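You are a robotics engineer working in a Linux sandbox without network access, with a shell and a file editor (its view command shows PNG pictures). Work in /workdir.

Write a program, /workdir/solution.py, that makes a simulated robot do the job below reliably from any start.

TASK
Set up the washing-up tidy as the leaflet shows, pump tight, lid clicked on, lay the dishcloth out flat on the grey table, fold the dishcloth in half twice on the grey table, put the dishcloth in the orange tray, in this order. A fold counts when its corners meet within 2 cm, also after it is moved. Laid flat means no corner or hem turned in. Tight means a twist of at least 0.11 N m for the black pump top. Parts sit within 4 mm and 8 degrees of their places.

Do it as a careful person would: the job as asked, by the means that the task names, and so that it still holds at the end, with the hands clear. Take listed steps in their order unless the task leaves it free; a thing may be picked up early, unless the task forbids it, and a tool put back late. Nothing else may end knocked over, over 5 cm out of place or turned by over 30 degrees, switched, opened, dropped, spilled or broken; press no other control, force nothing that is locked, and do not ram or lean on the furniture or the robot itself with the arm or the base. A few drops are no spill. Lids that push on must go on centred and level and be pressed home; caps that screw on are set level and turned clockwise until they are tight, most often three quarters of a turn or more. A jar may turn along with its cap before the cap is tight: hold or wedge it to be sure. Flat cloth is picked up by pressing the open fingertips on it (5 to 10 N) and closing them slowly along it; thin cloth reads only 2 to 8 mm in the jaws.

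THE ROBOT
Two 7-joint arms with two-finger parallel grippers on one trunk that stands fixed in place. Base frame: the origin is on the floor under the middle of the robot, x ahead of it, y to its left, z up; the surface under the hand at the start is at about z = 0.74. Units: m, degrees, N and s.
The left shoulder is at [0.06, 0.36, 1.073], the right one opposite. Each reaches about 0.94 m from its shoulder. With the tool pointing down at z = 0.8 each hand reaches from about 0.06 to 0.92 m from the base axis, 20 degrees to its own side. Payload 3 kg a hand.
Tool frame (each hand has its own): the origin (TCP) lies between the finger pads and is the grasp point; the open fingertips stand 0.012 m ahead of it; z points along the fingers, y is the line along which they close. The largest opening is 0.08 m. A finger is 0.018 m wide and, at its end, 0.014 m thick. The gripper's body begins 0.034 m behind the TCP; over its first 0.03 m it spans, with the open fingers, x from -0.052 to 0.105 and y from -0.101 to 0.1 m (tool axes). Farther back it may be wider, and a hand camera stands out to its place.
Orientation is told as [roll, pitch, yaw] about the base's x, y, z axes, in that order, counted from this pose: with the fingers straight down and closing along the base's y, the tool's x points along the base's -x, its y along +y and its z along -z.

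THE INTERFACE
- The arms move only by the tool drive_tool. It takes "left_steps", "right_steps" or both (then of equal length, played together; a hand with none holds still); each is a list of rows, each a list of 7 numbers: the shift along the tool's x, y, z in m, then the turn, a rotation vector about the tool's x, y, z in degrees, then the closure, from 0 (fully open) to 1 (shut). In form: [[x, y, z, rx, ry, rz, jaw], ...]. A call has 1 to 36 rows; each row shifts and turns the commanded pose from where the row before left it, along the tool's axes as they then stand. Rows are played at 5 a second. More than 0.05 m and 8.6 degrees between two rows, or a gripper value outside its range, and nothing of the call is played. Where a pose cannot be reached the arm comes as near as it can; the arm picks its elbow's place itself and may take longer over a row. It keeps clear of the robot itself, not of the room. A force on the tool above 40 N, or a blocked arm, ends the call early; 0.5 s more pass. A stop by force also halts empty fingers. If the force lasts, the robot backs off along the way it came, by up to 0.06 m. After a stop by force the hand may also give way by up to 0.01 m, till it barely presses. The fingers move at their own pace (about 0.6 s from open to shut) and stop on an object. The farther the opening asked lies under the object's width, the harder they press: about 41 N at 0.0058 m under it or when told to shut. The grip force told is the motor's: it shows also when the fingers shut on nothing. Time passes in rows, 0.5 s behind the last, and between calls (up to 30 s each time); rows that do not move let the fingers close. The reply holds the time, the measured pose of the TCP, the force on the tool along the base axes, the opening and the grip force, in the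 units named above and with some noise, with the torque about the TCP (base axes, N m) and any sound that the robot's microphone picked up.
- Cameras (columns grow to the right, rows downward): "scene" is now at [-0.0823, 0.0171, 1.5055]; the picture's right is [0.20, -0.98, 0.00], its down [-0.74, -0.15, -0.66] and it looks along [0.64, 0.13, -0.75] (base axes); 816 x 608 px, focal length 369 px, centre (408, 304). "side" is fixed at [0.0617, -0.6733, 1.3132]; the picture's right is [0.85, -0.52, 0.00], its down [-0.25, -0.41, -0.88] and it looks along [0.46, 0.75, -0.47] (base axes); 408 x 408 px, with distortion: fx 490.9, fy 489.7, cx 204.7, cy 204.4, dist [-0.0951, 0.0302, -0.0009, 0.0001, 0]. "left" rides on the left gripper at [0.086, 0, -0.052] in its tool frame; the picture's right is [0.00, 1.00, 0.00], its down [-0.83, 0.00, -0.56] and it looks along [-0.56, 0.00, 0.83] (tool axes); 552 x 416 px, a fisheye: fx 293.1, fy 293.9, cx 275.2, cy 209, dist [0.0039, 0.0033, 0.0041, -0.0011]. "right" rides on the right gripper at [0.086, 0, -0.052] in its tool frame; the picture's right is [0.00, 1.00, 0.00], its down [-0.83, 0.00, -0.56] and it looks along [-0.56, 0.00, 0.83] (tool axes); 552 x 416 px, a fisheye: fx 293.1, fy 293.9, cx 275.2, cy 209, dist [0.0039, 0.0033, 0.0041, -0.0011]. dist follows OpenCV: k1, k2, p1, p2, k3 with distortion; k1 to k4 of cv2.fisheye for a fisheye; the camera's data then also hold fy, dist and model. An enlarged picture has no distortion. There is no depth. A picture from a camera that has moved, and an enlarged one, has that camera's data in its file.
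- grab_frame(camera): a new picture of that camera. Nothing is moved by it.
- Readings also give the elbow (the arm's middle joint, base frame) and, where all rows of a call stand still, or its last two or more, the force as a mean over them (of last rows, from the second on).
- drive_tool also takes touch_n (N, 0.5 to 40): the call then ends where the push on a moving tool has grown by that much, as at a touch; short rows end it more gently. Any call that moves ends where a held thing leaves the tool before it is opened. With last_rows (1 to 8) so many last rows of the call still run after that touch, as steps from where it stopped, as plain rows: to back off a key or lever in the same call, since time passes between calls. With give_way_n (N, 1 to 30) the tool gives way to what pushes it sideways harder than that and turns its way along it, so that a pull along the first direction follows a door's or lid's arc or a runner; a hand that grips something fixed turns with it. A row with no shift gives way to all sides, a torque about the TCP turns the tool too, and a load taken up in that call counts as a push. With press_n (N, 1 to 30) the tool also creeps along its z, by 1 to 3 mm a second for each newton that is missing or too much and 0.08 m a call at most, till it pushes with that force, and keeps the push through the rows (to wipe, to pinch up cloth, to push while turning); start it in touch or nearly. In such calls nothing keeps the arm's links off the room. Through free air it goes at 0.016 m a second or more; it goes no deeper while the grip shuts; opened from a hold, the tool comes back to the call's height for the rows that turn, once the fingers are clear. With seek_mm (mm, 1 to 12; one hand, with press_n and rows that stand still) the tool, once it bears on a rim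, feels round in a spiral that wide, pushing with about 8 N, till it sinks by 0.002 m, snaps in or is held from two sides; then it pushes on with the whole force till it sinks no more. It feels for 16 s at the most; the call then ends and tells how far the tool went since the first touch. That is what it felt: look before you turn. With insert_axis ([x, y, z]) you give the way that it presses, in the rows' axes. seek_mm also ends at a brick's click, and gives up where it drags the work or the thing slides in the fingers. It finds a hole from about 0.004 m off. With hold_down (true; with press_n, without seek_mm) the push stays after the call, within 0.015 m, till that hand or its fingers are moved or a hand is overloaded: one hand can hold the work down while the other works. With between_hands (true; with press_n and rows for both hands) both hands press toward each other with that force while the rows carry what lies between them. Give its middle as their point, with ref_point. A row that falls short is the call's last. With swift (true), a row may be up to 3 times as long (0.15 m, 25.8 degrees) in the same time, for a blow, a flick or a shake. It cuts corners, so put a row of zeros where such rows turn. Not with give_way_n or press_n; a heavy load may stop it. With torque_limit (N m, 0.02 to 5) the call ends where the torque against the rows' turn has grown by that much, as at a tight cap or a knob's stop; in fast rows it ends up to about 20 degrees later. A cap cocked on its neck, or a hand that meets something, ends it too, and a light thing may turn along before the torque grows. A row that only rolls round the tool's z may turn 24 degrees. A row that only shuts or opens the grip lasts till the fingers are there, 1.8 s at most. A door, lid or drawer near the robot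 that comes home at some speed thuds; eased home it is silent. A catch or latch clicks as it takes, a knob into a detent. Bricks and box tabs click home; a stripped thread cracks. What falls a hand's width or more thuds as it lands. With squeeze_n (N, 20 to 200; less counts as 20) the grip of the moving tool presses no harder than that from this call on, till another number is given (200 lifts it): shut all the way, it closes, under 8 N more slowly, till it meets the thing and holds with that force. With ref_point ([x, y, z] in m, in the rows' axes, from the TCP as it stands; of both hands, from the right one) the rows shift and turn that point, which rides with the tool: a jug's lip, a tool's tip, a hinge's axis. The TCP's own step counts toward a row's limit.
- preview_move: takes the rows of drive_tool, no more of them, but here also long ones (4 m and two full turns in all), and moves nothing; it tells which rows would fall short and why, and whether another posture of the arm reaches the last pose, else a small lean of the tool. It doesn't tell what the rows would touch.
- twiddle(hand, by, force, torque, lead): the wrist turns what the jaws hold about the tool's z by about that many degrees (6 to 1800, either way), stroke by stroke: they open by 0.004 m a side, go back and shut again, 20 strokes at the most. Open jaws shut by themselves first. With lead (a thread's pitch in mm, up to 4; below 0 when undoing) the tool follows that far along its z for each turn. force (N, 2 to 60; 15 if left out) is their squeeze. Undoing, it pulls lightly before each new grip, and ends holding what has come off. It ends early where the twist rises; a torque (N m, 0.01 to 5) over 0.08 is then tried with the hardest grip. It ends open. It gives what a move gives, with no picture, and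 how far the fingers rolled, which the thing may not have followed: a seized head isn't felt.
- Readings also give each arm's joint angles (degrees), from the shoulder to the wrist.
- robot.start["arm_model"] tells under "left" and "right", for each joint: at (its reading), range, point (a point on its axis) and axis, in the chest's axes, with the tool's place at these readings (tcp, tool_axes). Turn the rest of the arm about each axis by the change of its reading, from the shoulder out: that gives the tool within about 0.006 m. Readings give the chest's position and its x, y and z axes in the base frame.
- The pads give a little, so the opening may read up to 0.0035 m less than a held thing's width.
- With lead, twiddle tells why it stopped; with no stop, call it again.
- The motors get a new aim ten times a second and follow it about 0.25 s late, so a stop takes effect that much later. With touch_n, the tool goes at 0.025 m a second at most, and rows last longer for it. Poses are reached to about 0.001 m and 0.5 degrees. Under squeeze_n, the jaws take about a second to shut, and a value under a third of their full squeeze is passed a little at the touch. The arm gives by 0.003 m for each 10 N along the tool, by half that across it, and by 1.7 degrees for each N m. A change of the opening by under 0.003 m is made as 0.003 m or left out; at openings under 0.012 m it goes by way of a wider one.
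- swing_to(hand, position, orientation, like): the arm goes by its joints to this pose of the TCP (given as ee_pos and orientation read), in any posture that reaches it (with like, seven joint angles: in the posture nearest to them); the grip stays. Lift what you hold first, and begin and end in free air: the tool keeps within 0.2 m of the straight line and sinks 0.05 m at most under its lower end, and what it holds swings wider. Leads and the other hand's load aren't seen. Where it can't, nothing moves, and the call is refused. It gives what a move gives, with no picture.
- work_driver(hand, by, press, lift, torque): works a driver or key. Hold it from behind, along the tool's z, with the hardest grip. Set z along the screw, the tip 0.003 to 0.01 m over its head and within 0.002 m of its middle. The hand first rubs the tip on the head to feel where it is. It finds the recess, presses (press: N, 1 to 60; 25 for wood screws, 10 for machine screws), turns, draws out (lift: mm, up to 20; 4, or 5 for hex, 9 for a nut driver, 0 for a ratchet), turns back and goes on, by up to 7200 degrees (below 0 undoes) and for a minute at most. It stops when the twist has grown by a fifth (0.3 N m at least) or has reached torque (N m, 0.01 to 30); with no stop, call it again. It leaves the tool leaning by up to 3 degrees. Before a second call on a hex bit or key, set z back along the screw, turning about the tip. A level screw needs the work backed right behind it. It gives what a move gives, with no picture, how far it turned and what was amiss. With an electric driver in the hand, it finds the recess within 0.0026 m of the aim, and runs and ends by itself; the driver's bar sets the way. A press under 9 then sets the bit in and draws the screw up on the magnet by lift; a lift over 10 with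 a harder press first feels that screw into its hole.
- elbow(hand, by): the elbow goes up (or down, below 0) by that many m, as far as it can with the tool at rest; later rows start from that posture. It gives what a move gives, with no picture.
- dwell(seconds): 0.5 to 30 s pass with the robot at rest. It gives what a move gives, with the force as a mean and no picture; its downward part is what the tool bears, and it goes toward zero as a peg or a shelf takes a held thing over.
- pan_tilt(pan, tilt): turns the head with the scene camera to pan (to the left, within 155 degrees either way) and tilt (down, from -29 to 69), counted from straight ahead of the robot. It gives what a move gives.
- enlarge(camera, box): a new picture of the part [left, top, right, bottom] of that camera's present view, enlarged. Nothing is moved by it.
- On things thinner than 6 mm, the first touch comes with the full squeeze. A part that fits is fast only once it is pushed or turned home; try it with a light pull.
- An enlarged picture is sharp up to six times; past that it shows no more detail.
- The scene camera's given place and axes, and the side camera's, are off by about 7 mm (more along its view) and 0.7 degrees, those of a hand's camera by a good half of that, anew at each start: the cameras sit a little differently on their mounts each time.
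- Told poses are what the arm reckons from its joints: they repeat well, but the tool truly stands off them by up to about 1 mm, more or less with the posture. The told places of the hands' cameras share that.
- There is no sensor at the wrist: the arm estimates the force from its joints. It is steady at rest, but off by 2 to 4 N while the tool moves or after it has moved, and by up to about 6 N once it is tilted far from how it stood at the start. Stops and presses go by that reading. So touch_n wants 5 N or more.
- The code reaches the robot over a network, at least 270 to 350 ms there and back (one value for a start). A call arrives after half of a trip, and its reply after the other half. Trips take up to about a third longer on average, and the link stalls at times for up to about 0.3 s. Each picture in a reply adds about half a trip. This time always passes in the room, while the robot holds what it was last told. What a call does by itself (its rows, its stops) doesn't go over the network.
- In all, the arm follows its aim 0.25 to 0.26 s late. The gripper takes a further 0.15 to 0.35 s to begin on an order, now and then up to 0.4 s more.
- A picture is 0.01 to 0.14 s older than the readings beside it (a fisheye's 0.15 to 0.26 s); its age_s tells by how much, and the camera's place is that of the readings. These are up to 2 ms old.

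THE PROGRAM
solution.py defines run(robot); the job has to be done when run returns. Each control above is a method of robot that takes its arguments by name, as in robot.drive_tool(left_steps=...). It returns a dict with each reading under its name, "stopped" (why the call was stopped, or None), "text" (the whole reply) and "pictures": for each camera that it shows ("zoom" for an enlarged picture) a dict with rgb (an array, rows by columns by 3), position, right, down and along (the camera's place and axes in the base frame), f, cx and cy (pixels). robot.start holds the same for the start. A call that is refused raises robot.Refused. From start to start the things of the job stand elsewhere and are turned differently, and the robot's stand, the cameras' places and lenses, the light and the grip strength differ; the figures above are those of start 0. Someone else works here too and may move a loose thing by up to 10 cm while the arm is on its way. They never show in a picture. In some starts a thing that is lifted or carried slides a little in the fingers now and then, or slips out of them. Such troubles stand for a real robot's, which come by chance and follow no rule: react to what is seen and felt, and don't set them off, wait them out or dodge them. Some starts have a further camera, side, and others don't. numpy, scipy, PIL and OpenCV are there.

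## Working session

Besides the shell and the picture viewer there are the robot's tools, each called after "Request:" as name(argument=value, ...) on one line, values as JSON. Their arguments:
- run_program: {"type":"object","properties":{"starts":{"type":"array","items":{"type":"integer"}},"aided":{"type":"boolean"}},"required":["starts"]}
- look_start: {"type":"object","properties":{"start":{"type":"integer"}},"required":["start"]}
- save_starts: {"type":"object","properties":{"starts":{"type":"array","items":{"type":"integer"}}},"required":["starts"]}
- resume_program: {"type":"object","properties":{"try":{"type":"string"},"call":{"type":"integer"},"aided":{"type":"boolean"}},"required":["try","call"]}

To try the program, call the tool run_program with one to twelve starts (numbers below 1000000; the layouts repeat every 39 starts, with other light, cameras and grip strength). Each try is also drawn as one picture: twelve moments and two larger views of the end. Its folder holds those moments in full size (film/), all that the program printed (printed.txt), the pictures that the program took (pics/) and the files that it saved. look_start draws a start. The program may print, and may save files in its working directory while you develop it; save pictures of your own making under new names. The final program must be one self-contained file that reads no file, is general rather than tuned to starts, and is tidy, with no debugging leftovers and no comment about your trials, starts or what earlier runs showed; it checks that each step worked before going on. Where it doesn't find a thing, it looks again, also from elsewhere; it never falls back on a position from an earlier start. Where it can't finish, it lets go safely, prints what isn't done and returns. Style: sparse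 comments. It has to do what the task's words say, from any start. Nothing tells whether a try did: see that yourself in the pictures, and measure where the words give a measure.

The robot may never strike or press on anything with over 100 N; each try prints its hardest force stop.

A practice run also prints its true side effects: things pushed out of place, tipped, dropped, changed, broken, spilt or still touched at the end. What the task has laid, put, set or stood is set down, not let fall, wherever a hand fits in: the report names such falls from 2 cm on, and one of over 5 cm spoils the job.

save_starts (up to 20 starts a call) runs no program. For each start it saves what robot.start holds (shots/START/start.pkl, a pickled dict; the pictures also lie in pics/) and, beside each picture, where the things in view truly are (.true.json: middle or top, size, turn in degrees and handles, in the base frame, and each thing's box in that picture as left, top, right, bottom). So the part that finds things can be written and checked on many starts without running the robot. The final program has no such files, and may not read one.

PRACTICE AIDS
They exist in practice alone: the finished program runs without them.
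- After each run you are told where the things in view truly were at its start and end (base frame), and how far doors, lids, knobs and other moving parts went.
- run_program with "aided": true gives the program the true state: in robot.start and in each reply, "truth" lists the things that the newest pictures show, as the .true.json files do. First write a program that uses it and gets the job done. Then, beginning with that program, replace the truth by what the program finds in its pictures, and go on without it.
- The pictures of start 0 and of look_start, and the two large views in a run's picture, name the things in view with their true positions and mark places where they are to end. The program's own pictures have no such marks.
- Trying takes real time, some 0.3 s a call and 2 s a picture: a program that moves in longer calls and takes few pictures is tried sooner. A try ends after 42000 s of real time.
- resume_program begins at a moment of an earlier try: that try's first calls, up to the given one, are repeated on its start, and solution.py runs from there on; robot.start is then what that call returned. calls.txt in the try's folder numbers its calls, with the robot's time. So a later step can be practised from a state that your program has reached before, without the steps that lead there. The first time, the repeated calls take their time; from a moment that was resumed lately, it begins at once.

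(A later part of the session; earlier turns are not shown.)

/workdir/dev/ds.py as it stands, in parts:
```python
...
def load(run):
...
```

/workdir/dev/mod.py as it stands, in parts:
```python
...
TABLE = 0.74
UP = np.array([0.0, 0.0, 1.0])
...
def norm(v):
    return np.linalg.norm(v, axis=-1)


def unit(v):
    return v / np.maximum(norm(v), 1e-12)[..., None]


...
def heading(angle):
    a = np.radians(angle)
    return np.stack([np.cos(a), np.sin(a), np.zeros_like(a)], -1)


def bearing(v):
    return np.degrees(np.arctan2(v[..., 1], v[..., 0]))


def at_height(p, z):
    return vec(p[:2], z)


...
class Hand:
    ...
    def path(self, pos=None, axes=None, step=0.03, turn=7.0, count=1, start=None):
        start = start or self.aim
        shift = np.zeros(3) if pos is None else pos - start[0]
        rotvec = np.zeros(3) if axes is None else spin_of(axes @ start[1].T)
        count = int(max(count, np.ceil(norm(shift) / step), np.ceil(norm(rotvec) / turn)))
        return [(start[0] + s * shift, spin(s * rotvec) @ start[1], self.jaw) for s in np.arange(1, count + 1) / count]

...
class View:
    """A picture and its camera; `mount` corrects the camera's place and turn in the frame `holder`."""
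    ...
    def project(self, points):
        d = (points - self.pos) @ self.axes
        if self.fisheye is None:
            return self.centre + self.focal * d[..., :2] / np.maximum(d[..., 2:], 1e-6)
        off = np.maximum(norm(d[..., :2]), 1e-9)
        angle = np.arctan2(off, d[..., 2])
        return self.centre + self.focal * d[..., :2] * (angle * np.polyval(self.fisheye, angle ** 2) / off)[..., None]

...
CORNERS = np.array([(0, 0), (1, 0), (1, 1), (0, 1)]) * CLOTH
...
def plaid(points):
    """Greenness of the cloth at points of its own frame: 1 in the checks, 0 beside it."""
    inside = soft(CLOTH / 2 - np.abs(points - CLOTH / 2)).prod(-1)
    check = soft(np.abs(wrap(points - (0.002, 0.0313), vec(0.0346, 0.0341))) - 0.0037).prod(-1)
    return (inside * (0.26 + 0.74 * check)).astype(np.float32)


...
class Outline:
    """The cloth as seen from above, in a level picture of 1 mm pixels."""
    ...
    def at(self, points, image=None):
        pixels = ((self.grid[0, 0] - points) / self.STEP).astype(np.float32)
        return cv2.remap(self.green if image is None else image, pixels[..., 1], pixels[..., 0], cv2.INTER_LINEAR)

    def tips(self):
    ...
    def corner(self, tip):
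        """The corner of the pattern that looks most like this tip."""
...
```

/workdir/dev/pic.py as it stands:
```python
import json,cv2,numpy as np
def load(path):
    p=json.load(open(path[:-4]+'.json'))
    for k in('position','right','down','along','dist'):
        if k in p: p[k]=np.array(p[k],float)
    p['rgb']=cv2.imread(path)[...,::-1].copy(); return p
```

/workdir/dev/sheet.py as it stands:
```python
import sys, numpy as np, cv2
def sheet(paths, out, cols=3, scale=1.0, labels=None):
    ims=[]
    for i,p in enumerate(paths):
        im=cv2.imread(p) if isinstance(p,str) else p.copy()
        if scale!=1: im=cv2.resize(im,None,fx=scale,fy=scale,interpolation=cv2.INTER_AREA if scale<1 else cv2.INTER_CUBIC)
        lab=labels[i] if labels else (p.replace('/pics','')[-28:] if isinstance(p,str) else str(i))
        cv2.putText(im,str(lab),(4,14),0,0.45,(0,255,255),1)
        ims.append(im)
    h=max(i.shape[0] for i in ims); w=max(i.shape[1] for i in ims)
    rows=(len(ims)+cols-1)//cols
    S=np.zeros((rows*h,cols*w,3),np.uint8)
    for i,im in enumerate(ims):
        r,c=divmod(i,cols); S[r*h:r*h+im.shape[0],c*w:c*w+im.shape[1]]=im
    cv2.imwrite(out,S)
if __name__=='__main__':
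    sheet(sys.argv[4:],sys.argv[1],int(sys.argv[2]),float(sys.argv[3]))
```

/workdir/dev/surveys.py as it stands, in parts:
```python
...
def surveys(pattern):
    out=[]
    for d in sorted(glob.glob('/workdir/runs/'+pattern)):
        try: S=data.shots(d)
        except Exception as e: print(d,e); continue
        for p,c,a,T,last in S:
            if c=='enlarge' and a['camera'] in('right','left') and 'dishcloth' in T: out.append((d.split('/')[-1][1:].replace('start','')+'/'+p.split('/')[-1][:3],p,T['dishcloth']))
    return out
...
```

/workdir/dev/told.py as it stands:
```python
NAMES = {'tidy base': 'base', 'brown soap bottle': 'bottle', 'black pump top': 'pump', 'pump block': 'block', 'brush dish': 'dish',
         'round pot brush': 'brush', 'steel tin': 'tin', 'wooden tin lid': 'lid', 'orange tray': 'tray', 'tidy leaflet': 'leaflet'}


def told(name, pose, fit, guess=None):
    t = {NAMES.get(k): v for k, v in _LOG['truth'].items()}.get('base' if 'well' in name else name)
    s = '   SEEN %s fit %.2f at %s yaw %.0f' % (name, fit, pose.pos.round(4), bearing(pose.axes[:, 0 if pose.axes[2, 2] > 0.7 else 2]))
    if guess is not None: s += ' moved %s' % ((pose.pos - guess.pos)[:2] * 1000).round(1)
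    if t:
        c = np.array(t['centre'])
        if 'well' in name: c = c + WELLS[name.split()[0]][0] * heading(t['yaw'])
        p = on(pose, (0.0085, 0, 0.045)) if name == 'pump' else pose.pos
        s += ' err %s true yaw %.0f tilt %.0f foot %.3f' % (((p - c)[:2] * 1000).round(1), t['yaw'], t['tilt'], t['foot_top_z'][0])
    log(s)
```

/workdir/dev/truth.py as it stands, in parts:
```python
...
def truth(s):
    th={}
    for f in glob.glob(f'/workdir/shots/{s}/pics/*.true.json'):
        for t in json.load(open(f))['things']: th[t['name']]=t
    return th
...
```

```bash
cd /workdir; cat dev/x0.py; grep -vE "^  #" runs/024_start0/log.txt | cut -c1-200 | head -50; grep -E "^  #" runs/024_start0/log.txt | sed -n 1,40p | cut -c1-170; grep -vE "^  #" runs/025_start0/log.txt | cut -c1-200 | head -50; ls runs/024_start0 runs/025_start0; cat runs/024_start0/printed.txt | head -40 | cut -c1-200
```

```text
def setup(robot):
    resumed(robot)
    body, room = Body(robot), Room()
    robot.start.pop('pictures', None)
    eyes = TrueEyes(body, room); eyes.look('scene')
    t = next(t for t in __import__('json').load(open('/workdir/shots/%d/pics/000_scene.true.json' % (start_no() % 39)))['things'] if t['name'] == 'grey table')
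    eyes.take({'truth': [t]}, None)
    room.cloth = np.zeros((0, 4))
    return body, room, Laundry(body, room)


def state(job, tag):
    job.body.call('grab_frame', camera='scene')
    C, op = cloth_truth()
    D = norm(C[:, None] - C) * 1000
    print('%-12s open %.2f top %2.0f' % (tag, op, 1000 * (_LOG['truth']['dishcloth']['top_z'] - TABLE)), ' '.join('(%4.0f %4.0f %3.0f)' % tuple(q) for q in 1000 * (C - TABLE * UP)),
          '| 03 %.0f 12 %.0f 01 %.0f 32 %.0f max %.0f' % (D[0, 3], D[1, 2], D[0, 1], D[3, 2], D.max()))
    return C


def peek(job, hand, target, frm, lean=50, distance=0.24, park=False):
    """Oblique close-up from the bearing `frm`."""
    options = []
    for l in (lean, lean - 10, lean - 20):
        for d in (0, 15, -15, 30, -30):
            for axes in (tool_axes(frm + 180 + d, 22 - l), tool_axes(frm + d, 22 + l)):
                options.append((target - axes @ (distance * CLEAR_SIGHT + LENS_AT), axes, abs(l - lean) / 10 + abs(d) / 15, None))
    try:
        if park: job.park(hand.other)
        hand.swing(hand.stations(options, job.room.solids(), hand.gap, 0.0), job.room.solids())
    except Trouble as e:
        print('no peek', e); return
    p = job.body.call('enlarge', camera=hand.name, box=[110, 0, 440, 295])['pictures']['zoom']
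    job.n += 1; cv2.imwrite('top%02d.png' % job.n, cv2.resize(np.asarray(p['rgb'])[..., ::-1], (460, 460)))


def iron(job, hand, points, yaw, gap, force):
    """Presses at each point; the jaws close along yaw."""
    hand.set_gap(gap)
    options = [(at_height(points[0], TABLE + 0.03), tool_axes(yaw + t), 0, None) for t in (-90, 90)]
    hand.swing(hand.stations(options, job.solids(), gap, 0.06), job.solids())
    way = []
    for p in points:
        low = TABLE + 0.0135 + job.thick - GIVE * force
        way += [(at_height(p, TABLE + 0.052), None), (at_height(p, TABLE + 0.024), None), (at_height(p, low), None), (at_height(p, low), None), (at_height(p, TABLE + 0.052), None)]
    job.duet({hand: way}, step=0.012, check=False)
    job.rise([hand])


def solo(job, hand, pos, inward, opening, force):
    options = [(at_height(pos, TABLE + 0.021), tool_axes(inward + t), 0, None) for t in (-90, 90)]
    hand.set_gap(opening)
    hand.swing(hand.stations(options, job.solids(), opening, 0.07), job.solids())
    job.duet({hand: [(at_height(pos, TABLE + 0.034 + job.thick), None), (at_height(pos, TABLE + 0.026 + job.thick), None)]}, step=0.025)
    job.bear({hand: pos}, force)
    job.body.play({hand: [(hand.aim.pos, hand.aim.axes, 1 - (0.014 + share * (opening - 0.014)) * (share > 0) / OPEN) for share in np.linspace(1, 0, 9)[1:]]})
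    if hand.gap > 0.012: hand.move(count=2)
    print('held', hand.gap)
resumed with ['stopped', 'text', 't', 'chest position', 'chest axes', 'head pan, tilt', '1.20 times; it has an f, cx and cy of its own', 'truth', 'pictures', 'arm_model']
   slide right 150.0 cost 0.4
   bear [(np.float64(3.1), np.float64(2.7))]
   apart 0.042
CLOTH fold1 [[0.706, 0.131, 0.747], [0.698, -0.138, 0.742], [0.693, -0.136, 0.741], [0.705, 0.131, 0.743]] 0.51 0.752
   offset [0. 0. 0.] 0
   slide right 120.0 cost 0.5
   bear [(np.float64(1.0), np.float64(0.1))]
   bear [(np.float64(2.5), np.float64(3.1))]
CLOTH turned [[0.639, -0.078, 0.746], [0.371, -0.084, 0.729], [0.377, -0.079, 0.727], [0.639, -0.076, 0.743]] 0.5 0.749
   offset [0. 0. 0.] 0
CLOTH fold2 [[0.624, -0.084, 0.745], [0.67, -0.078, 0.741], [0.665, -0.077, 0.747], [0.625, -0.083, 0.743]] 0.28 0.757
   offset [0. 0. 0.] 0
  #1 t-1.0 grab_ {'camera': 'scene'}   
  #2 t-1.0 grab_ {'camera': 'scene'}   
  #3 t157.6 drive[1]  R[0.5331,0.0105,1.1094] o[0.0,21.9,150.0] F[1.7,-3.2,-0.3] T[0.34,0.01,0.28] g0.0702  
  #4 t159.6 swing  R[0.5656,-0.0208,0.8377] o[0.1,0.2,150.1] F[1.4,-0.9,-0.8] T[-0.02,-0.03,0.12] g0.0702  
  #5 t161.3 drive[4]  R[0.5661,-0.0207,0.7688] o[0.1,0.3,150.1] F[0.3,-1.3,-0.3] T[0.18,-0.09,0.16] g0.0702  
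  #6 t163.2 drive[5]  R[0.5664,-0.0203,0.7535] o[0.0,0.3,150.1] F[1.2,-1.2,2.8] T[0.29,-0.03,0.3] g0.0702  
  #7 t165.6 drive[8]  R[0.4863,-0.0005,0.7536] o[0.0,0.2,147.2] F[1.2,-2.0,2.7] T[0.11,-0.16,0.2] g0.0702  
  #8 t167.3 drive[4]  R[0.4849,0.0,0.8325] o[0.1,0.1,147.2] F[1.7,-0.5,-0.3] T[0.15,-0.03,0.12] g0.0702  
  #9 t-1.0 grab_ {'camera': 'scene'}   
  #10 t169.8 drive[1]  L[0.3999,0.3399,1.08] o[0.2,-0.2,0.1] F[-1.3,0.6,-2.1] T[-0.15,-0.22,-0.08] g0.0777 R[0.4849,0.0001,0.8324] o[0.1,0.1,147.3] F[1.6,-0.6,-0.3] T[0.1
  #11 t174.7 swing  R[0.3837,-0.1529,0.8477] o[-35.2,-0.2,90.0] F[2.1,-2.2,-0.6] T[0.24,-0.11,0.23] g0.0782  
  #12 t178.5 swing  L[0.3903,0.1516,0.8473] o[35.2,-0.2,-90.0] F[-0.7,1.3,-1.6] T[-0.04,-0.24,-0.13] g0.0777  
  #13 t180.2 drive[4]  L[0.3892,0.1123,0.7978] o[35.2,-0.2,-90.0] F[-0.6,1.1,-1.0] T[-0.15,-0.24,-0.06] g0.0777 R[0.384,-0.1126,0.7975] o[-35.2,-0.1,90.0] F[1.1,-1.6,0.3]
  #14 t184.2 drive[7] {'touch_n': 10} L[0.4116,0.113,0.7423] o[35.1,-0.2,-90.0] F[-0.2,1.3,-2.9] T[-0.1,-0.23,-0.13] g0.0777 R[0.4068,-0.1138,0.7423] o[-35.1,-0.1,90.0] F
  #15 t-1.0 enlar {'camera': 'left', 'box': [165, 205, 385, 415]}   {'1.97 times; it has an f, cx and cy of its own': ''}
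  #16 t-1.0 grab_ {'camera': 'scene'}   
  #17 t188.4 drive[9]  L[0.413,0.112,0.7714] o[35.2,-0.2,-90.0] F[-0.6,1.3,-2.4] T[-0.13,-0.36,-0.1] g0.0598 R[0.4098,-0.1127,0.7748] o[-35.1,-0.1,90.0] F[0.4,-0.8,-1.3] 
  #18 t-1.0 enlar {'camera': 'left', 'box': [165, 205, 385, 415]}   {'1.97 times; it has an f, cx and cy of its own': ''}
  #19 t-1.0 grab_ {'camera': 'scene'}   
  #20 t191.8 drive[7]  L[0.3892,0.1113,0.7561] o[35.5,0.1,-89.9] F[0.1,2.3,4.4] T[-0.13,-0.43,-0.15] g0.0021 R[0.3857,-0.1129,0.7577] o[-35.2,-0.2,90.0] F[2.7,-2.4,0.9] T
  #21 t193.1 drive[2]  L[0.3892,0.1113,0.7562] o[35.5,0.1,-89.9] F[0.0,2.4,4.2] T[-0.12,-0.43,-0.17] g0.0021 R[0.3857,-0.113,0.7577] o[-35.2,-0.2,90.0] F[2.7,-2.4,0.9] T[
  #22 t-1.0 enlar {'camera': 'left', 'box': [165, 205, 385, 415]}   {'1.97 times; it has an f, cx and cy of its own': ''}
  #23 t-1.0 grab_ {'camera': 'scene'}   
  #24 t197.5 drive[12]  L[0.5381,0.1088,0.8759] o[0.2,0.2,-89.8] F[-0.3,0.3,-3.2] T[0.0,-0.05,-0.06] g0.0018 R[0.5326,-0.1107,0.8749] o[-0.1,-0.1,90.0] F[-0.7,0.1,-0.2] T
  #25 t-1.0 enlar {'camera': 'left', 'box': [165, 205, 385, 415]}   {'1.97 times; it has an f, cx and cy of its own': ''}
  #26 t-1.0 grab_ {'camera': 'scene'}   
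  #27 t202.4 drive[13]  L[0.6796,0.1053,0.7687] o[-25.0,0.0,-90.1] F[-0.9,1.5,-0.6] T[-0.1,-0.15,-0.02] g0.0018 R[0.6766,-0.1089,0.7682] o[24.8,0.2,89.9] F[-0.6,-1.1,-0.7
  #28 t-1.0 enlar {'camera': 'left', 'box': [165, 205, 385, 415]}   {'1.97 times; it has an f, cx and cy of its own': ''}
  #29 t-1.0 grab_ {'camera': 'scene'}   
  #30 t207.8 drive[13]  L[0.7254,0.1054,0.8379] o[-12.4,0.2,-90.0] F[-1.2,-0.3,-1.9] T[0.0,-0.09,-0.05] g0.0219 R[0.7202,-0.1078,0.8379] o[12.6,-0.1,89.9] F[-0.8,-1.6,-1.
  #31 t-1.0 enlar {'camera': 'left', 'box': [165, 205, 385, 415]}   {'1.97 times; it has an f, cx and cy of its own': ''}
  #32 t-1.0 grab_ {'camera': 'scene'}   
  #33 t212.6 swing  L[0.3997,0.3604,1.0799] o[-0.1,0.0,0.0] F[0.8,0.8,-2.6] T[-0.07,0.07,0.08] g0.0219  
  #34 t214.7 swing  R[0.6208,0.0569,1.0395] o[-0.1,22.1,90.0] F[0.7,-2.9,-1.4] T[0.15,-0.03,0.0] g0.0219  
  #35 t-1.0 enlar {'camera': 'right', 'box': [110, 0, 440, 295]}   {'1.20 times; it has an f, cx and cy of its own': ''}
  #36 t217.4 drive[1]  R[0.6207,0.057,1.0397] o[0.0,22.1,90.1] F[1.2,-2.7,-0.9] T[0.12,0.05,-0.04] g0.0704  
  #37 t219.7 swing  R[0.6205,-0.0,0.8384] o[0.0,0.1,120.0] F[0.0,-1.9,-0.1] T[0.29,-0.08,0.24] g0.0704  
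  #38 t221.3 drive[4]  R[0.6211,0.0003,0.7685] o[0.1,0.2,120.0] F[0.1,-0.6,0.2] T[0.2,0.04,0.18] g0.0704  
  #39 t223.2 drive[5]  R[0.621,0.0002,0.7543] o[0.1,0.2,120.0] F[-0.4,-1.3,1.2] T[-0.01,-0.22,0.27] g0.0704  
  #40 t224.5 drive[2]  R[0.621,0.0002,0.7541] o[0.0,0.2,119.9] F[-0.6,-1.3,2.7] T[-0.03,-0.29,0.28] g0.0704  
resumed with ['stopped', 'text', 't', 'chest position', 'chest axes', 'head pan, tilt', '1.20 times; it has an f, cx and cy of its own', 'truth', 'pictures', 'arm_model']
   slide right 120.0 cost 0.5
   bear [(np.float64(-1.1), np.float64(0.8))]
   bear [(np.float64(2.1), np.float64(4.0))]
CLOTH fold2 [[0.645, -0.079, 0.745], [0.66, -0.075, 0.743], [0.653, -0.072, 0.747], [0.646, -0.078, 0.743]] 0.26 0.772
   offset [0. 0. 0.] 0
   slide right 120.0 cost 0.5
   bear [(np.float64(1.6), np.float64(0.5))]
   bear [(np.float64(3.2), np.float64(1.9))]
   tray cost 5.1
CLOTH hang [[0.481, -0.241, 1.006], [0.473, -0.223, 1.012], [0.471, -0.229, 1.01], [0.476, -0.244, 0.99]] 0.09 1.012
STATE hang 0.09 (  46 -301  -29) (  38 -283  -23) (  36 -289  -25) (  41 -304  -45)
CLOTH moved [[0.655, -0.122, 0.754], [0.649, -0.104, 0.751], [0.647, -0.113, 0.756], [0.653, -0.124, 0.752]] 0.27 0.764
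   offset [0. 0. 0.] 0
runs/024_start0:
calls.txt
film
film.png
log.txt
pics
printed.txt
rec.pkl
solution.py
top01.png
top02.png
top03.png
top04.png
top05.png
top06.png
top07.png
top08.png
top09.png
top10.png
top11.png
top12.png
top13.png
top14.png
top15.png

runs/025_start0:
calls.txt
film
film.png
log.txt
pics
printed.txt
rec.pkl
solution.py
top01.png
top02.png
top03.png
top04.png
top05.png
top06.png
top07.png
top08.png
top09.png
top10.png
top11.png
top12.png
top13.png
flat         open 0.98 top  9 ( 440  111   1) ( 452 -164   1) ( 778 -142   3) ( 772  122   1) | 03 332 12 327 01 275 32 264 max 429
slid         open 0.95 top  8 ( 375  137 -14) ( 369 -138 -12) ( 697 -133   3) ( 701  131   1) | 03 326 12 328 01 275 32 264 max 427
fold1 [array([  38.,    9.,   -1.,  151., -115.,   22.,   58.]), array([  38.,    8.,   -1.,  152., -115.,   22.,   58.])] cost 3.8 {'left': (-90, 0, 25), 'right': (90, 0, 25)}
under        open 0.95 top  8 ( 377  138 -13) ( 370 -138 -12) ( 697 -133   3) ( 701  131   1) | 03 324 12 327 01 276 32 264 max 427
raised       open 0.96 top 39 ( 380  133  25) ( 383 -128  39) ( 697 -133   3) ( 701  131   1) | 03 322 12 316 01 261 32 264 max 414
shut         open 0.96 top 33 ( 379  130  30) ( 374 -127  33) ( 692 -136   2) ( 697  132   1) | 03 319 12 320 01 257 32 268 max 415
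   gaps [0.0021, 0.0021]
top          open 0.57 top 153 ( 538  127 152) ( 532 -125 153) ( 692 -136   3) ( 697  132   1) | 03 219 12 220 01 252 32 268 max 341
end          open 0.50 top 45 ( 687  124  43) ( 683 -123  45) ( 692 -136   2) ( 705  130   1) | 03 46 12 46 01 247 32 266 max 266
free         open 0.51 top 12 ( 706  131   7) ( 698 -138   2) ( 693 -136   1) ( 705  131   3) | 03 4 12 5 01 269 32 267 max 269
turned       open 0.50 top  9 ( 639  -78   6) ( 371  -84 -11) ( 377  -79 -13) ( 639  -76   3) | 03 4 12 8 01 269 32 263 max 269
fold2 [array([ 46.,  15.,  -0., 143., -98.,  25.,  49.])] cost 0.6 {'right': (90, 0, 35)}
under        open 0.50 top  9 ( 639  -78   6) ( 371  -82 -12) ( 377  -78 -14) ( 639  -76   3) | 03 4 12 7 01 269 32 263 max 269
raised       open 0.49 top 35 ( 639  -78   6) ( 372  -64   5) ( 373  -59   3) ( 639  -76   3) | 03 4 12 5 01 267 32 267 max 267
shut         open 0.46 top 33 ( 625  -83   7) ( 357  -63   9) ( 370  -66  -5) ( 626  -81   3) | 03 5 12 19 01 269 32 257 max 270
   gaps [0.0035]
top          open 0.27 top 131 ( 624  -83   7) ( 478  -64 123) ( 482  -69 103) ( 625  -81   3) | 03 5 12 21 01 187 32 175 max 191
end          open 0.22 top 60 ( 624  -83   6) ( 609  -66  60) ( 601  -70  37) ( 625  -81   3) | 03 4 12 25 01 59 32 43 max 61
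free         open 0.28 top 17 ( 624  -84   5) ( 670  -78   1) ( 665  -77   7) ( 625  -83   3) | 03 2 12 8 01 47 32 41 max 47
ended 18:40:57
```

```bash
cd /workdir; head -30 dev/data.py; head -30 dev/surveys.py; grep -l "Outline" dev/*.py; ls shots | tr '\n' ' '; cat dev/rec.py; ls runs/016_start11 runs/014_start0 2>/dev/null| head -40 | tr '\n' ' '
```

```text
"""Pictures of earlier tries with their truth and the hand's pose."""
import glob,pickle,sys,numpy as np
sys.path.insert(0,'/workdir/dev')
import pic
def recs(d):
    f=open(d+'/rec.pkl','rb');R=[]
    while 1:
        try:R.append(pickle.load(f))
        except EOFError: return R
def shots(d):
    """(path, control, arguments, truth by name, last readings)"""
    P=[p for p in sorted(glob.glob(d+'/pics/*.png')) if '/000_' not in p]; out=[]; last={}; T={}
    for c,a,r in recs(d):
        last.update({k:v for k,v in r.items() if k.startswith(('left','right'))})
        if c in('enlarge','grab_frame'):
            T={**T,**{t['name']:t for t in r.get('truth',[])}}
            out.append((P[len(out)],c,a,T,dict(last)))
    return out
"""Cloth survey pictures of earlier tries: (tag, picture, truth)."""
import sys,glob,pickle; sys.path.insert(0,'/workdir/dev')
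import data,pic,numpy as np
def surveys(pattern):
    out=[]
    for d in sorted(glob.glob('/workdir/runs/'+pattern)):
        try: S=data.shots(d)
        except Exception as e: print(d,e); continue
        for p,c,a,T,last in S:
            if c=='enlarge' and a['camera'] in('right','left') and 'dishcloth' in T: out.append((d.split('/')[-1][1:].replace('start','')+'/'+p.split('/')[-1][:3],p,T['dishcloth']))
    return out
if __name__=='__main__':
    S=surveys('01[345]_*'); pickle.dump(S,open('/workdir/dev/v/surveys.pkl','wb')); print(len(S))
dev/cl0.py
dev/cl1.py
dev/cl2.py
dev/cl3.py
dev/cl4.py
dev/mod.py
dev/t1.py
0 1 10 11 12 13 14 15 16 17 18 19 2 3 4 5 6 7 8 9 import pickle
def rec(path):
    out=[]
    with open(path+'/rec.pkl','rb') as f:
        while True:
            try: out.append(pickle.load(f))
            except EOFError: return out
runs/014_start0: calls.txt film film.png log.txt pics printed.txt rec.pkl solution.py top01.png top02.png top03.png top04.png top05.png  runs/016_start11: calls.txt film film.png log.txt pics printed.txt rec.pkl solution.py top01.png top02.png top03.png top04.png top05.png top06.png top07.png top08.png 
```

```bash
cd /workdir/dev; cat pic.py | head -20; cat > c1.py <<'E'
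"""Builds the set of cloth outlines with truth."""
import sys,pickle,json,glob; sys.path.insert(0,'/workdir/dev')
import numpy as np, cv2, mod
from mod import *
from surveys import surveys
import ds
out=[]
def add(tag,view,t):
    C=np.array(t['own_corners'])
    try: o=Outline(view,at_height(np.array(t['centre']),TABLE))
    except Trouble: return
    if o.mask[[0,-1]].any() or o.mask[:,[0,-1]].any(): return
    o.image=o.image.astype(np.uint8); o.grid=o.grid.astype(np.float32)
    out.append((tag,o,C,t['lies_open'],t['top_z']))
for tag,p,t in surveys('01[3456]_*'):
    d=json.load(open(p[:-3]+'json')); d['rgb']=cv2.imread(p)[...,::-1]
    if d['along'][2]>-0.9: continue
    v=View(d); c=v.project(at_height(np.array(t['centre']),TABLE))
    if norm(c/np.array(d['rgb'].shape[1::-1])-.5)>.3: continue
    add(tag,v,t)
print(len(out)); pickle.dump(out,open('/tmp/outlines.pkl','wb'))
import collections; print(collections.Counter((t[:2],round(op,1)) for t,o,C,op,z in out))
E
timeout 550 python3 c1.py; ls -la /tmp/outlines.pkl; free -g | head -2
```

```text
import json,cv2,numpy as np
def load(path):
    p=json.load(open(path[:-4]+'.json'))
    for k in('position','right','down','along','dist'):
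        if k in p: p[k]=np.array(p[k],float)
    p['rgb']=cv2.imread(path)[...,::-1].copy(); return p
-rw-r--r-- 1 agent agent 1557481078 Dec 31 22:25 /tmp/outlines.pkl
               total        used        free      shared  buff/cache   available
Mem:               3           0           3           0           0           3bash: 14168 Killed                     timeout 550 python3 c1.py
```

```bash
cd /workdir/dev; rm /tmp/outlines.pkl; cat > c1.py <<'E'
"""Features of cloth outlines with truth."""
import sys,pickle,json,glob,time; sys.path.insert(0,'/workdir/dev')
import numpy as np, cv2, mod
from mod import *
from surveys import surveys
def hem_fit(o):
    along=np.r_[0,np.cumsum(norm(np.diff(ndimage.gaussian_filter1d(o.edge,4,axis=0,mode='wrap'),axis=0)))]
    s=np.arange(0,along[-1],0.001)
    line=np.stack([np.interp(s,along,c) for c in ndimage.gaussian_filter1d(o.edge,4,axis=0,mode='wrap').T],-1)
    inward=np.cross(UP,unit(ndimage.gaussian_filter1d(line,9,axis=0,order=1,mode='wrap')))
    inward*=np.sign(((o.centre-line)*inward).sum())
    G=o.at(np.pad(line[:,None]+np.arange(-11,44)[:,None]*0.001*inward[:,None],((20,19),(0,0),(0,0)),mode='wrap'))
    best=np.full(len(s),9.0)
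    for n in range(4):
        for ph in np.arange(0,0.034,0.002):
            pts=CORNERS[n]+(0.1+ph+np.arange(40)*0.001)[:,None,None]*heading(90*n)[:2]+np.arange(-6,38)[:,None]*0.001*heading(90*n+90)[:2]
            best=np.minimum(best,np.sqrt(np.maximum(cv2.matchTemplate(G,plaid(pts),cv2.TM_SQDIFF).min(1),0)/(40*44)))
    return line,best
def pictures():
    for tag,p,t in surveys('01[3456]_*'):
        d=json.load(open(p[:-3]+'json'))
        if d['along'][2]>-0.9 or t['lies_open']>0.97: continue
        d['rgb']=cv2.imread(p)[...,::-1]
        v=View(d); c=v.project(at_height(np.array(t['centre']),TABLE))
        if norm(c/np.array(d['rgb'].shape[1::-1])-.5)>.3: continue
        yield tag,v,t
if __name__=='__main__':
  out=[]
  for tag,v,t in pictures():
    C=np.array(t['own_corners'])
    if (norm(C[:,None]-C)+np.eye(4)).min(1).max()<0.05: continue
    try: o=Outline(v,at_height(np.array(t['centre']),TABLE))
    except Trouble: continue
    if o.mask[[0,-1]].any() or o.mask[:,[0,-1]].any(): continue
    line,fit=hem_fit(o); tips=o.tips()
    out.append(dict(tag=tag,line=line,fit=fit,tips=[tuple(x) for x in tips],corners=[tuple(o.corner(x)) for x in tips],C=C,op=t['lies_open'],area=o.area,centre=o.centre,origin=o.grid[0,0].copy(),jpg=cv2.imencode('.jpg',o.image[...,::-1].astype(np.uint8))[1]))
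  print(len(out)); pickle.dump(out,open('/tmp/feat.pkl','wb'))
  import collections; print(sorted(collections.Counter(round(d['op'],1) for d in out).items()))
E
timeout 570 python3 c1.py; cat > c2.py <<'E'
import pickle,sys,numpy as np,cv2
from sheet import sheet
from mod import *
F=pickle.load(open('/tmp/feat.pkl','rb'))
def draw(d):
    im=np.clip(cv2.imdecode(d['jpg'],1)*1.4,0,255).astype(np.uint8); px=lambda p:(int((d['origin'][1]-p[1])*1000),int((d['origin'][0]-p[0])*1000))
    for p,f in zip(d['line'][::3],d['fit'][::3]):
        cv2.circle(im,px(p),2,(255,255,0) if f<.15 else (0,255,255) if f<.2 else (0,128,255) if f<.25 else (0,0,255),-1)
    for t,c in zip(d['tips'],d['corners']): cv2.circle(im,px(t[0]),7,(255,255,255),1); cv2.putText(im,'%d'%(c[4]*100),px(t[0]+.022*heading(t[1]+180)+(-.005,.012,0)),0,.6,(255,255,255),2)
    for i,c in enumerate(d['C']): cv2.putText(im,str(i),px(c+(-.006,.006,0)),0,.7,(255,0,255),2)
    return im[110:490,110:490]
if __name__=='__main__':
    S=[d for d in F if d['tag'].startswith('16') and d['op']<.9][int(sys.argv[1])::2][:35]
    sheet([draw(d) for d in S],'v/a.png',7,0.68,[d['tag'] for d in S])
E
python3 c2.py 0
```

```text
225
[(0.2, 21), (0.3, 93), (0.4, 31), (0.5, 6), (0.6, 10), (0.7, 11), (0.8, 13), (0.9, 26), (1.0, 14)]
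```

View /workdir/dev/v/a.png

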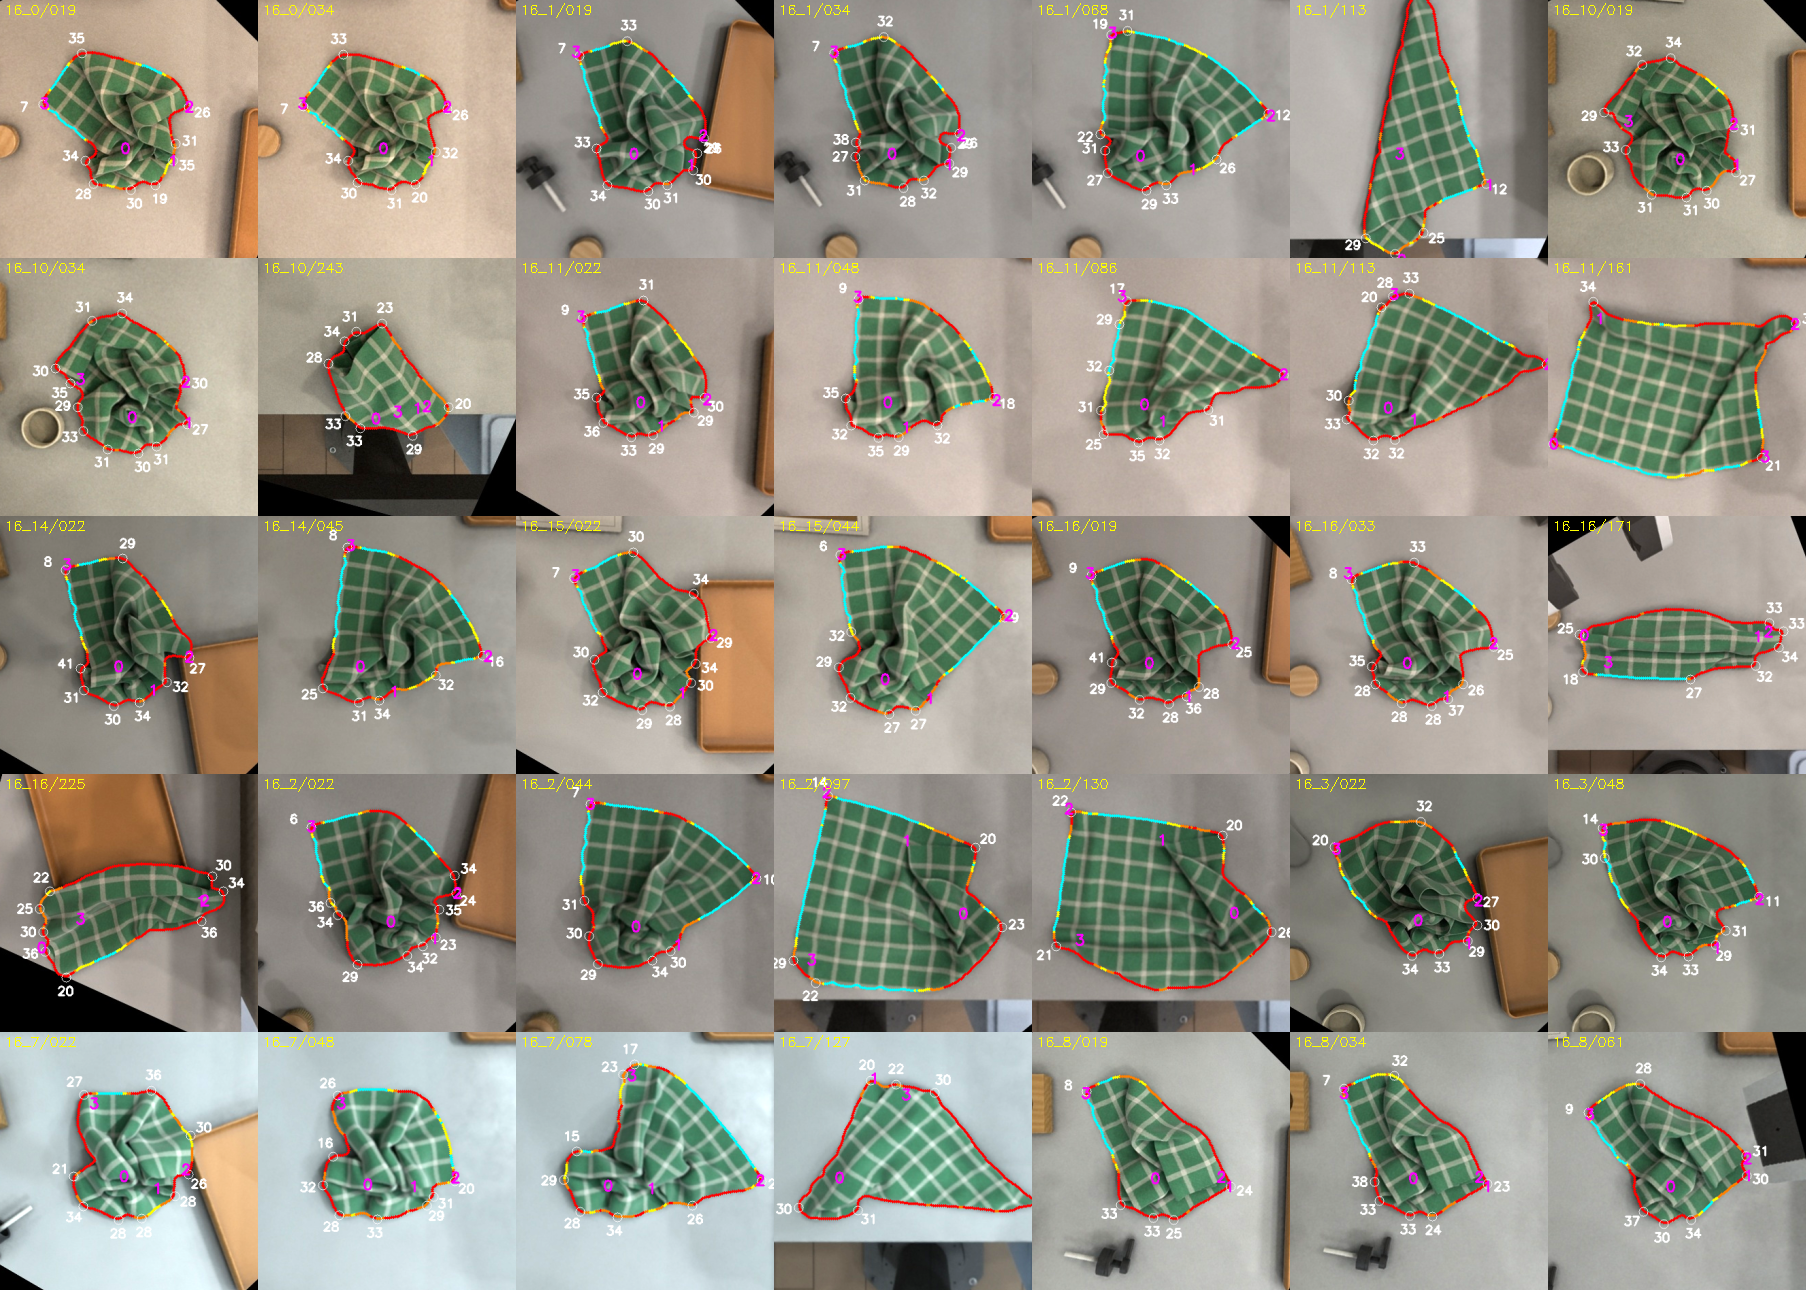

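```bash
cd /workdir/dev; cat > c1b.py <<'E'
from c1 import *
import ds
out=pickle.load(open('/tmp/feat.pkl','rb')); out=[d for d in out if not d['tag'].startswith('2')]
for run in sorted(glob.glob('/workdir/runs/027_start*')):
    D=[d for d in ds.load(run) if 'dishcloth' in d['fresh'] and not d['wide']]
    best=min(D,key=lambda d:norm(View(d['pic']).project(np.array(d['T']['dishcloth']['centre']))/np.array(d['pic']['rgb'].shape[1::-1])-.5))
    t=best['T']['dishcloth']; v=View(best['pic'],best['axes'],best['mount']); C=np.array(t['own_corners'])
    o=Outline(v,at_height(np.array(t['centre']),TABLE)); line,fit=hem_fit(o); tips=o.tips()
    out.append(dict(tag='27_%d'%(int(run[-2:])%39),line=line,fit=fit,tips=[tuple(x) for x in tips],corners=[tuple(o.corner(x)) for x in tips],C=C,op=t['lies_open'],area=o.area,centre=o.centre,origin=o.grid[0,0].copy(),jpg=cv2.imencode('.jpg',o.image[...,::-1].astype(np.uint8))[1]))
pickle.dump(out,open('/tmp/feat.pkl','wb'))
E
timeout 500 python3 c1b.py; python3 - <<'E'
from c2 import *
S=[d for d in F if d['tag'].startswith('27')]
seen=set()
for d in F:
    k=d['tag'].split('/')[0].split('_')[1]
    if d['tag'][:2] in('13','14','15') and k not in seen and k not in [x['tag'][3:] for x in S] and d['op']<.37: seen.add(k); S.append(d)
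sheet([draw(d) for d in S],'v/a.png',7,0.68,[d['tag'] for d in S])
E
```

```text
(no output)
```

View /workdir/dev/v/a.png

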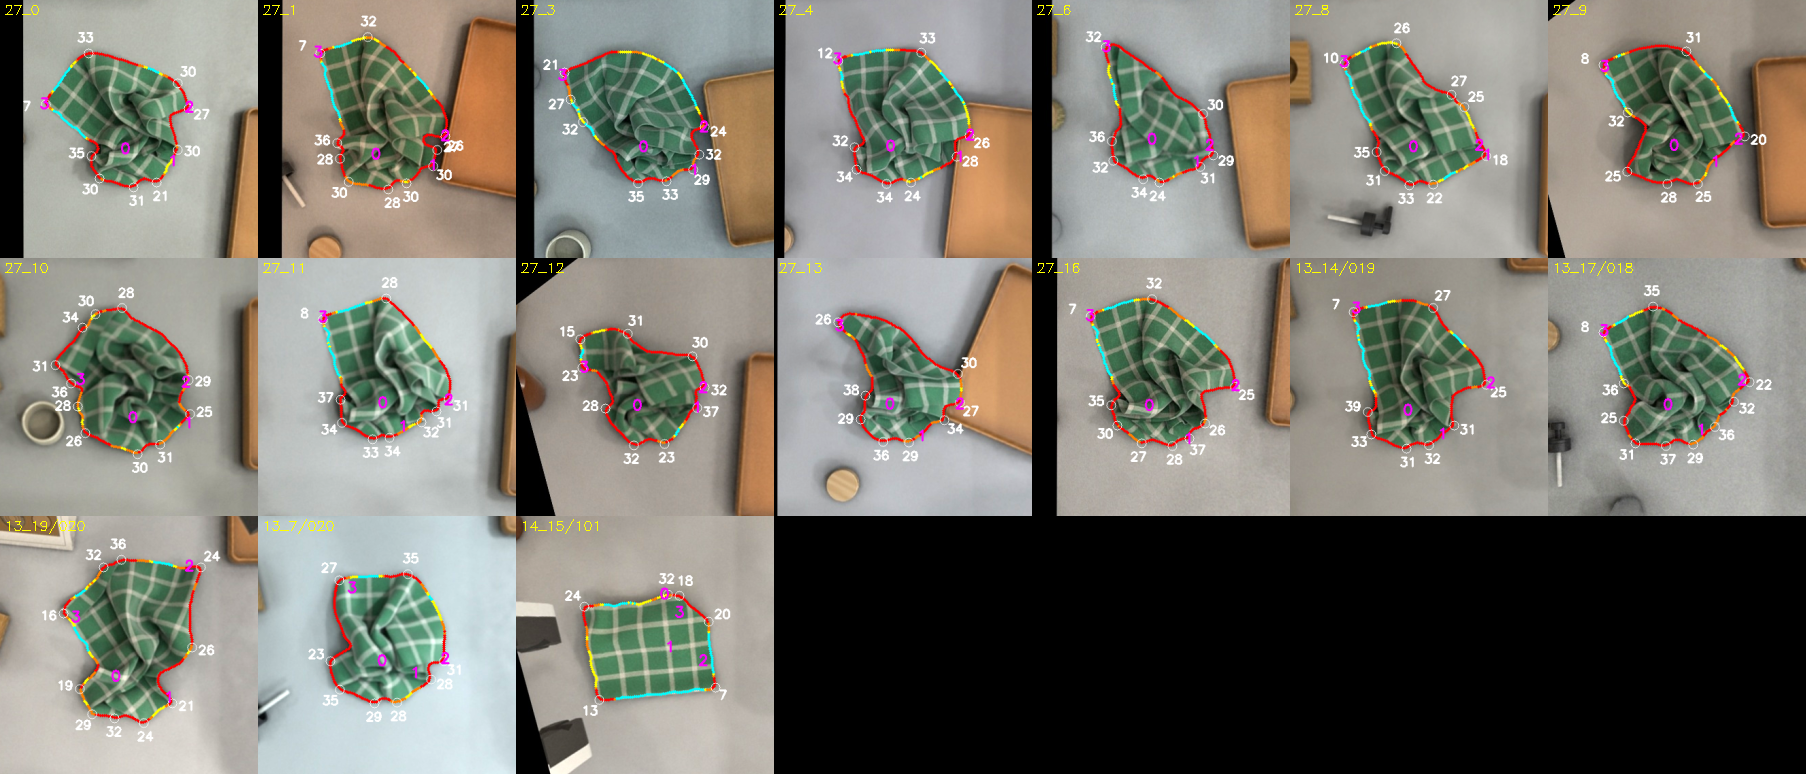

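```bash
cd /workdir/dev; cat > c3.py <<'E'
from c2 import *
from scipy.optimize import minimize
import sys
names=['1','cm_min','cm_max','fill_min','fill_max','hem_mean','hem_good','kinks','dents','len','chord','short','long']
def feats(d):
    line=d['line']; n=len(line); tips=d['tips']; I=[int(norm((line-t[0])[:,:2]).argmin()) for t in tips]
    tang=np.unwrap(np.radians(bearing(ndimage.gaussian_filter1d(line,5,axis=0,order=1,mode='wrap'))))
    turn=np.degrees(np.gradient(tang)); turn*=np.sign(turn.sum())
    out=[]
    for a in range(len(tips)):
        for b in range(len(tips)):
            L=(I[b]-I[a])%n
            ch=norm(tips[a][0]-tips[b][0])
            if a==b or not 150<L<380 or ch<0.125: continue
            arc=(I[a]+np.arange(20,L-20))%n
            cm=sorted([d['corners'][a][4],d['corners'][b][4]]); fl=sorted([tips[a][2],tips[b][2]])
            kinks=sum(0.44-tips[k][2] for k in range(len(tips)) if 15<(I[k]-I[a])%n<L-15)
            dents=-np.minimum(turn[arc],0).sum()/100
            x=[1,cm[0],cm[1],fl[0],fl[1],np.minimum(d['fit'][arc],.3).mean(),(d['fit'][arc]<.17).mean(),kinks,dents,L/1000,ch,max(.25-L/1000,0),max(L/1000-.33,0)]
            C=d['C']; da=norm((C-tips[a][0])[:,:2]); db=norm((C-tips[b][0])[:,:2])
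            y=any(da[i]<.028 and db[j]<.028 and (i-j)%2 for i in range(4) for j in range(4))
            out.append((np.array(x,float),y,a,b))
    return out
for d in F: d['pairs']=feats(d)
G=[d for d in F if d['pairs'] and d['op']<.93 and not(d['op']<.6 and (norm(d['C'][:,None]-d['C'])+np.eye(4)).min(1).max()<.07)]
X=np.array([p[0] for d in G for p in d['pairs']]); Y=np.array([p[1] for d in G for p in d['pairs']])
def fit(cols):
    Z=X[:,cols]; sd=Z.std(0); sd[sd==0]=10
    f=lambda w:np.logaddexp(0,-(2*Y-1)*(Z@(w/sd))).sum()+.3*(w**2*(sd<10)).sum()
    r=minimize(f,np.zeros(len(cols))); w=np.zeros(len(names)); w[cols]=r.x/sd
    ok=[max(d['pairs'],key=lambda p:p[0]@w)[1] for d in G if any(p[1] for p in d['pairs'])]
    print('loss %.1f'%r.fun,'top ok %d/%d'%(sum(ok),len(ok)),{names[c]:round(w[c],1) for c in cols}); return w
print(len(G),len(Y),Y.sum())
fit(list(range(13)))
for cols in ([0,1,2,3,4,7,8,10,11,12],[0,1,2,4,7,8,11,12],[0,2,4,8,10],[0,1,2,4,8,11],[0,1,2,4,5,8,11],[0,1,2,3,4,8,9,12],[0,1,2,7,8,10],[0,1,2,4,7,8,11]): w=fit(cols)
ims=[];L=[]
for d in G:
    p=max(d['pairs'],key=lambda p:p[0]@w)
    if not p[1] and (any(q[1] for q in d['pairs']) or d['tag'][:2]=='27'):
        im=draw(d); px=lambda p:(int((d['origin'][1]-p[1])*1000)-110,int((d['origin'][0]-p[0])*1000)-110)
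        cv2.line(im,px(d['tips'][p[2]][0]),px(d['tips'][p[3]][0]),(255,0,0),2); ims.append(im); L.append(d['tag']+' %.1f'%(p[0]@w))
sheet(ims[:28],'v/a.png',7,.68,L)
E
python3 c3.py
```

```text
200 3435 400
loss 772.2 top ok 150/181 {'1': np.float64(12.1), 'cm_min': np.float64(-2.7), 'cm_max': np.float64(-5.1), 'fill_min': np.float64(-5.7), 'fill_max': np.float64(-19.8), 'hem_mean': np.float64(-6.7), 'hem_good': np.float64(0.0), 'kinks': np.float64(-3.1), 'dents': np.float64(-0.8), 'len': np.float64(-1.4), 'chord': np.float64(2.6), 'short': np.float64(-24.5), 'long': np.float64(-0.4)}
loss 780.9 top ok 148/181 {'1': np.float64(9.8), 'cm_min': np.float64(-4.3), 'cm_max': np.float64(-6.2), 'fill_min': np.float64(-5.5), 'fill_max': np.float64(-18.0), 'kinks': np.float64(-4.2), 'dents': np.float64(-0.8), 'chord': np.float64(4.5), 'short': np.float64(-20.7), 'long': np.float64(-4.8)}
loss 786.8 top ok 147/181 {'1': np.float64(10.1), 'cm_min': np.float64(-4.5), 'cm_max': np.float64(-5.7), 'fill_max': np.float64(-20.5), 'kinks': np.float64(-5.8), 'dents': np.float64(-0.7), 'short': np.float64(-26.5), 'long': np.float64(0.0)}
loss 812.8 top ok 144/181 {'1': np.float64(7.1), 'cm_max': np.float64(-8.7), 'fill_max': np.float64(-23.4), 'dents': np.float64(-1.2), 'chord': np.float64(15.8)}
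loss 810.1 top ok 143/181 {'1': np.float64(11.3), 'cm_min': np.float64(-5.8), 'cm_max': np.float64(-7.3), 'fill_max': np.float64(-22.3), 'dents': np.float64(-1.4), 'short': np.float64(-22.5)}
loss 787.3 top ok 150/181 {'1': np.float64(13.0), 'cm_min': np.float64(-3.0), 'cm_max': np.float64(-5.1), 'fill_max': np.float64(-24.4), 'hem_mean': np.float64(-10.3), 'dents': np.float64(-1.2), 'short': np.float64(-22.9)}
loss 809.9 top ok 143/181 {'1': np.float64(9.7), 'cm_min': np.float64(-5.4), 'cm_max': np.float64(-8.3), 'fill_min': np.float64(-8.6), 'fill_max': np.float64(-18.6), 'dents': np.float64(-1.3), 'len': np.float64(10.6), 'long': np.float64(-32.0)}
loss 878.6 top ok 149/181 {'1': np.float64(-0.0), 'cm_min': np.float64(-6.1), 'cm_max': np.float64(-8.7), 'kinks': np.float64(-3.1), 'dents': np.float64(-0.9), 'chord': np.float64(14.3)}
loss 786.8 top ok 147/181 {'1': np.float64(10.1), 'cm_min': np.float64(-4.5), 'cm_max': np.float64(-5.7), 'fill_max': np.float64(-20.5), 'kinks': np.float64(-5.8), 'dents': np.float64(-0.7), 'short': np.float64(-26.5)}
```

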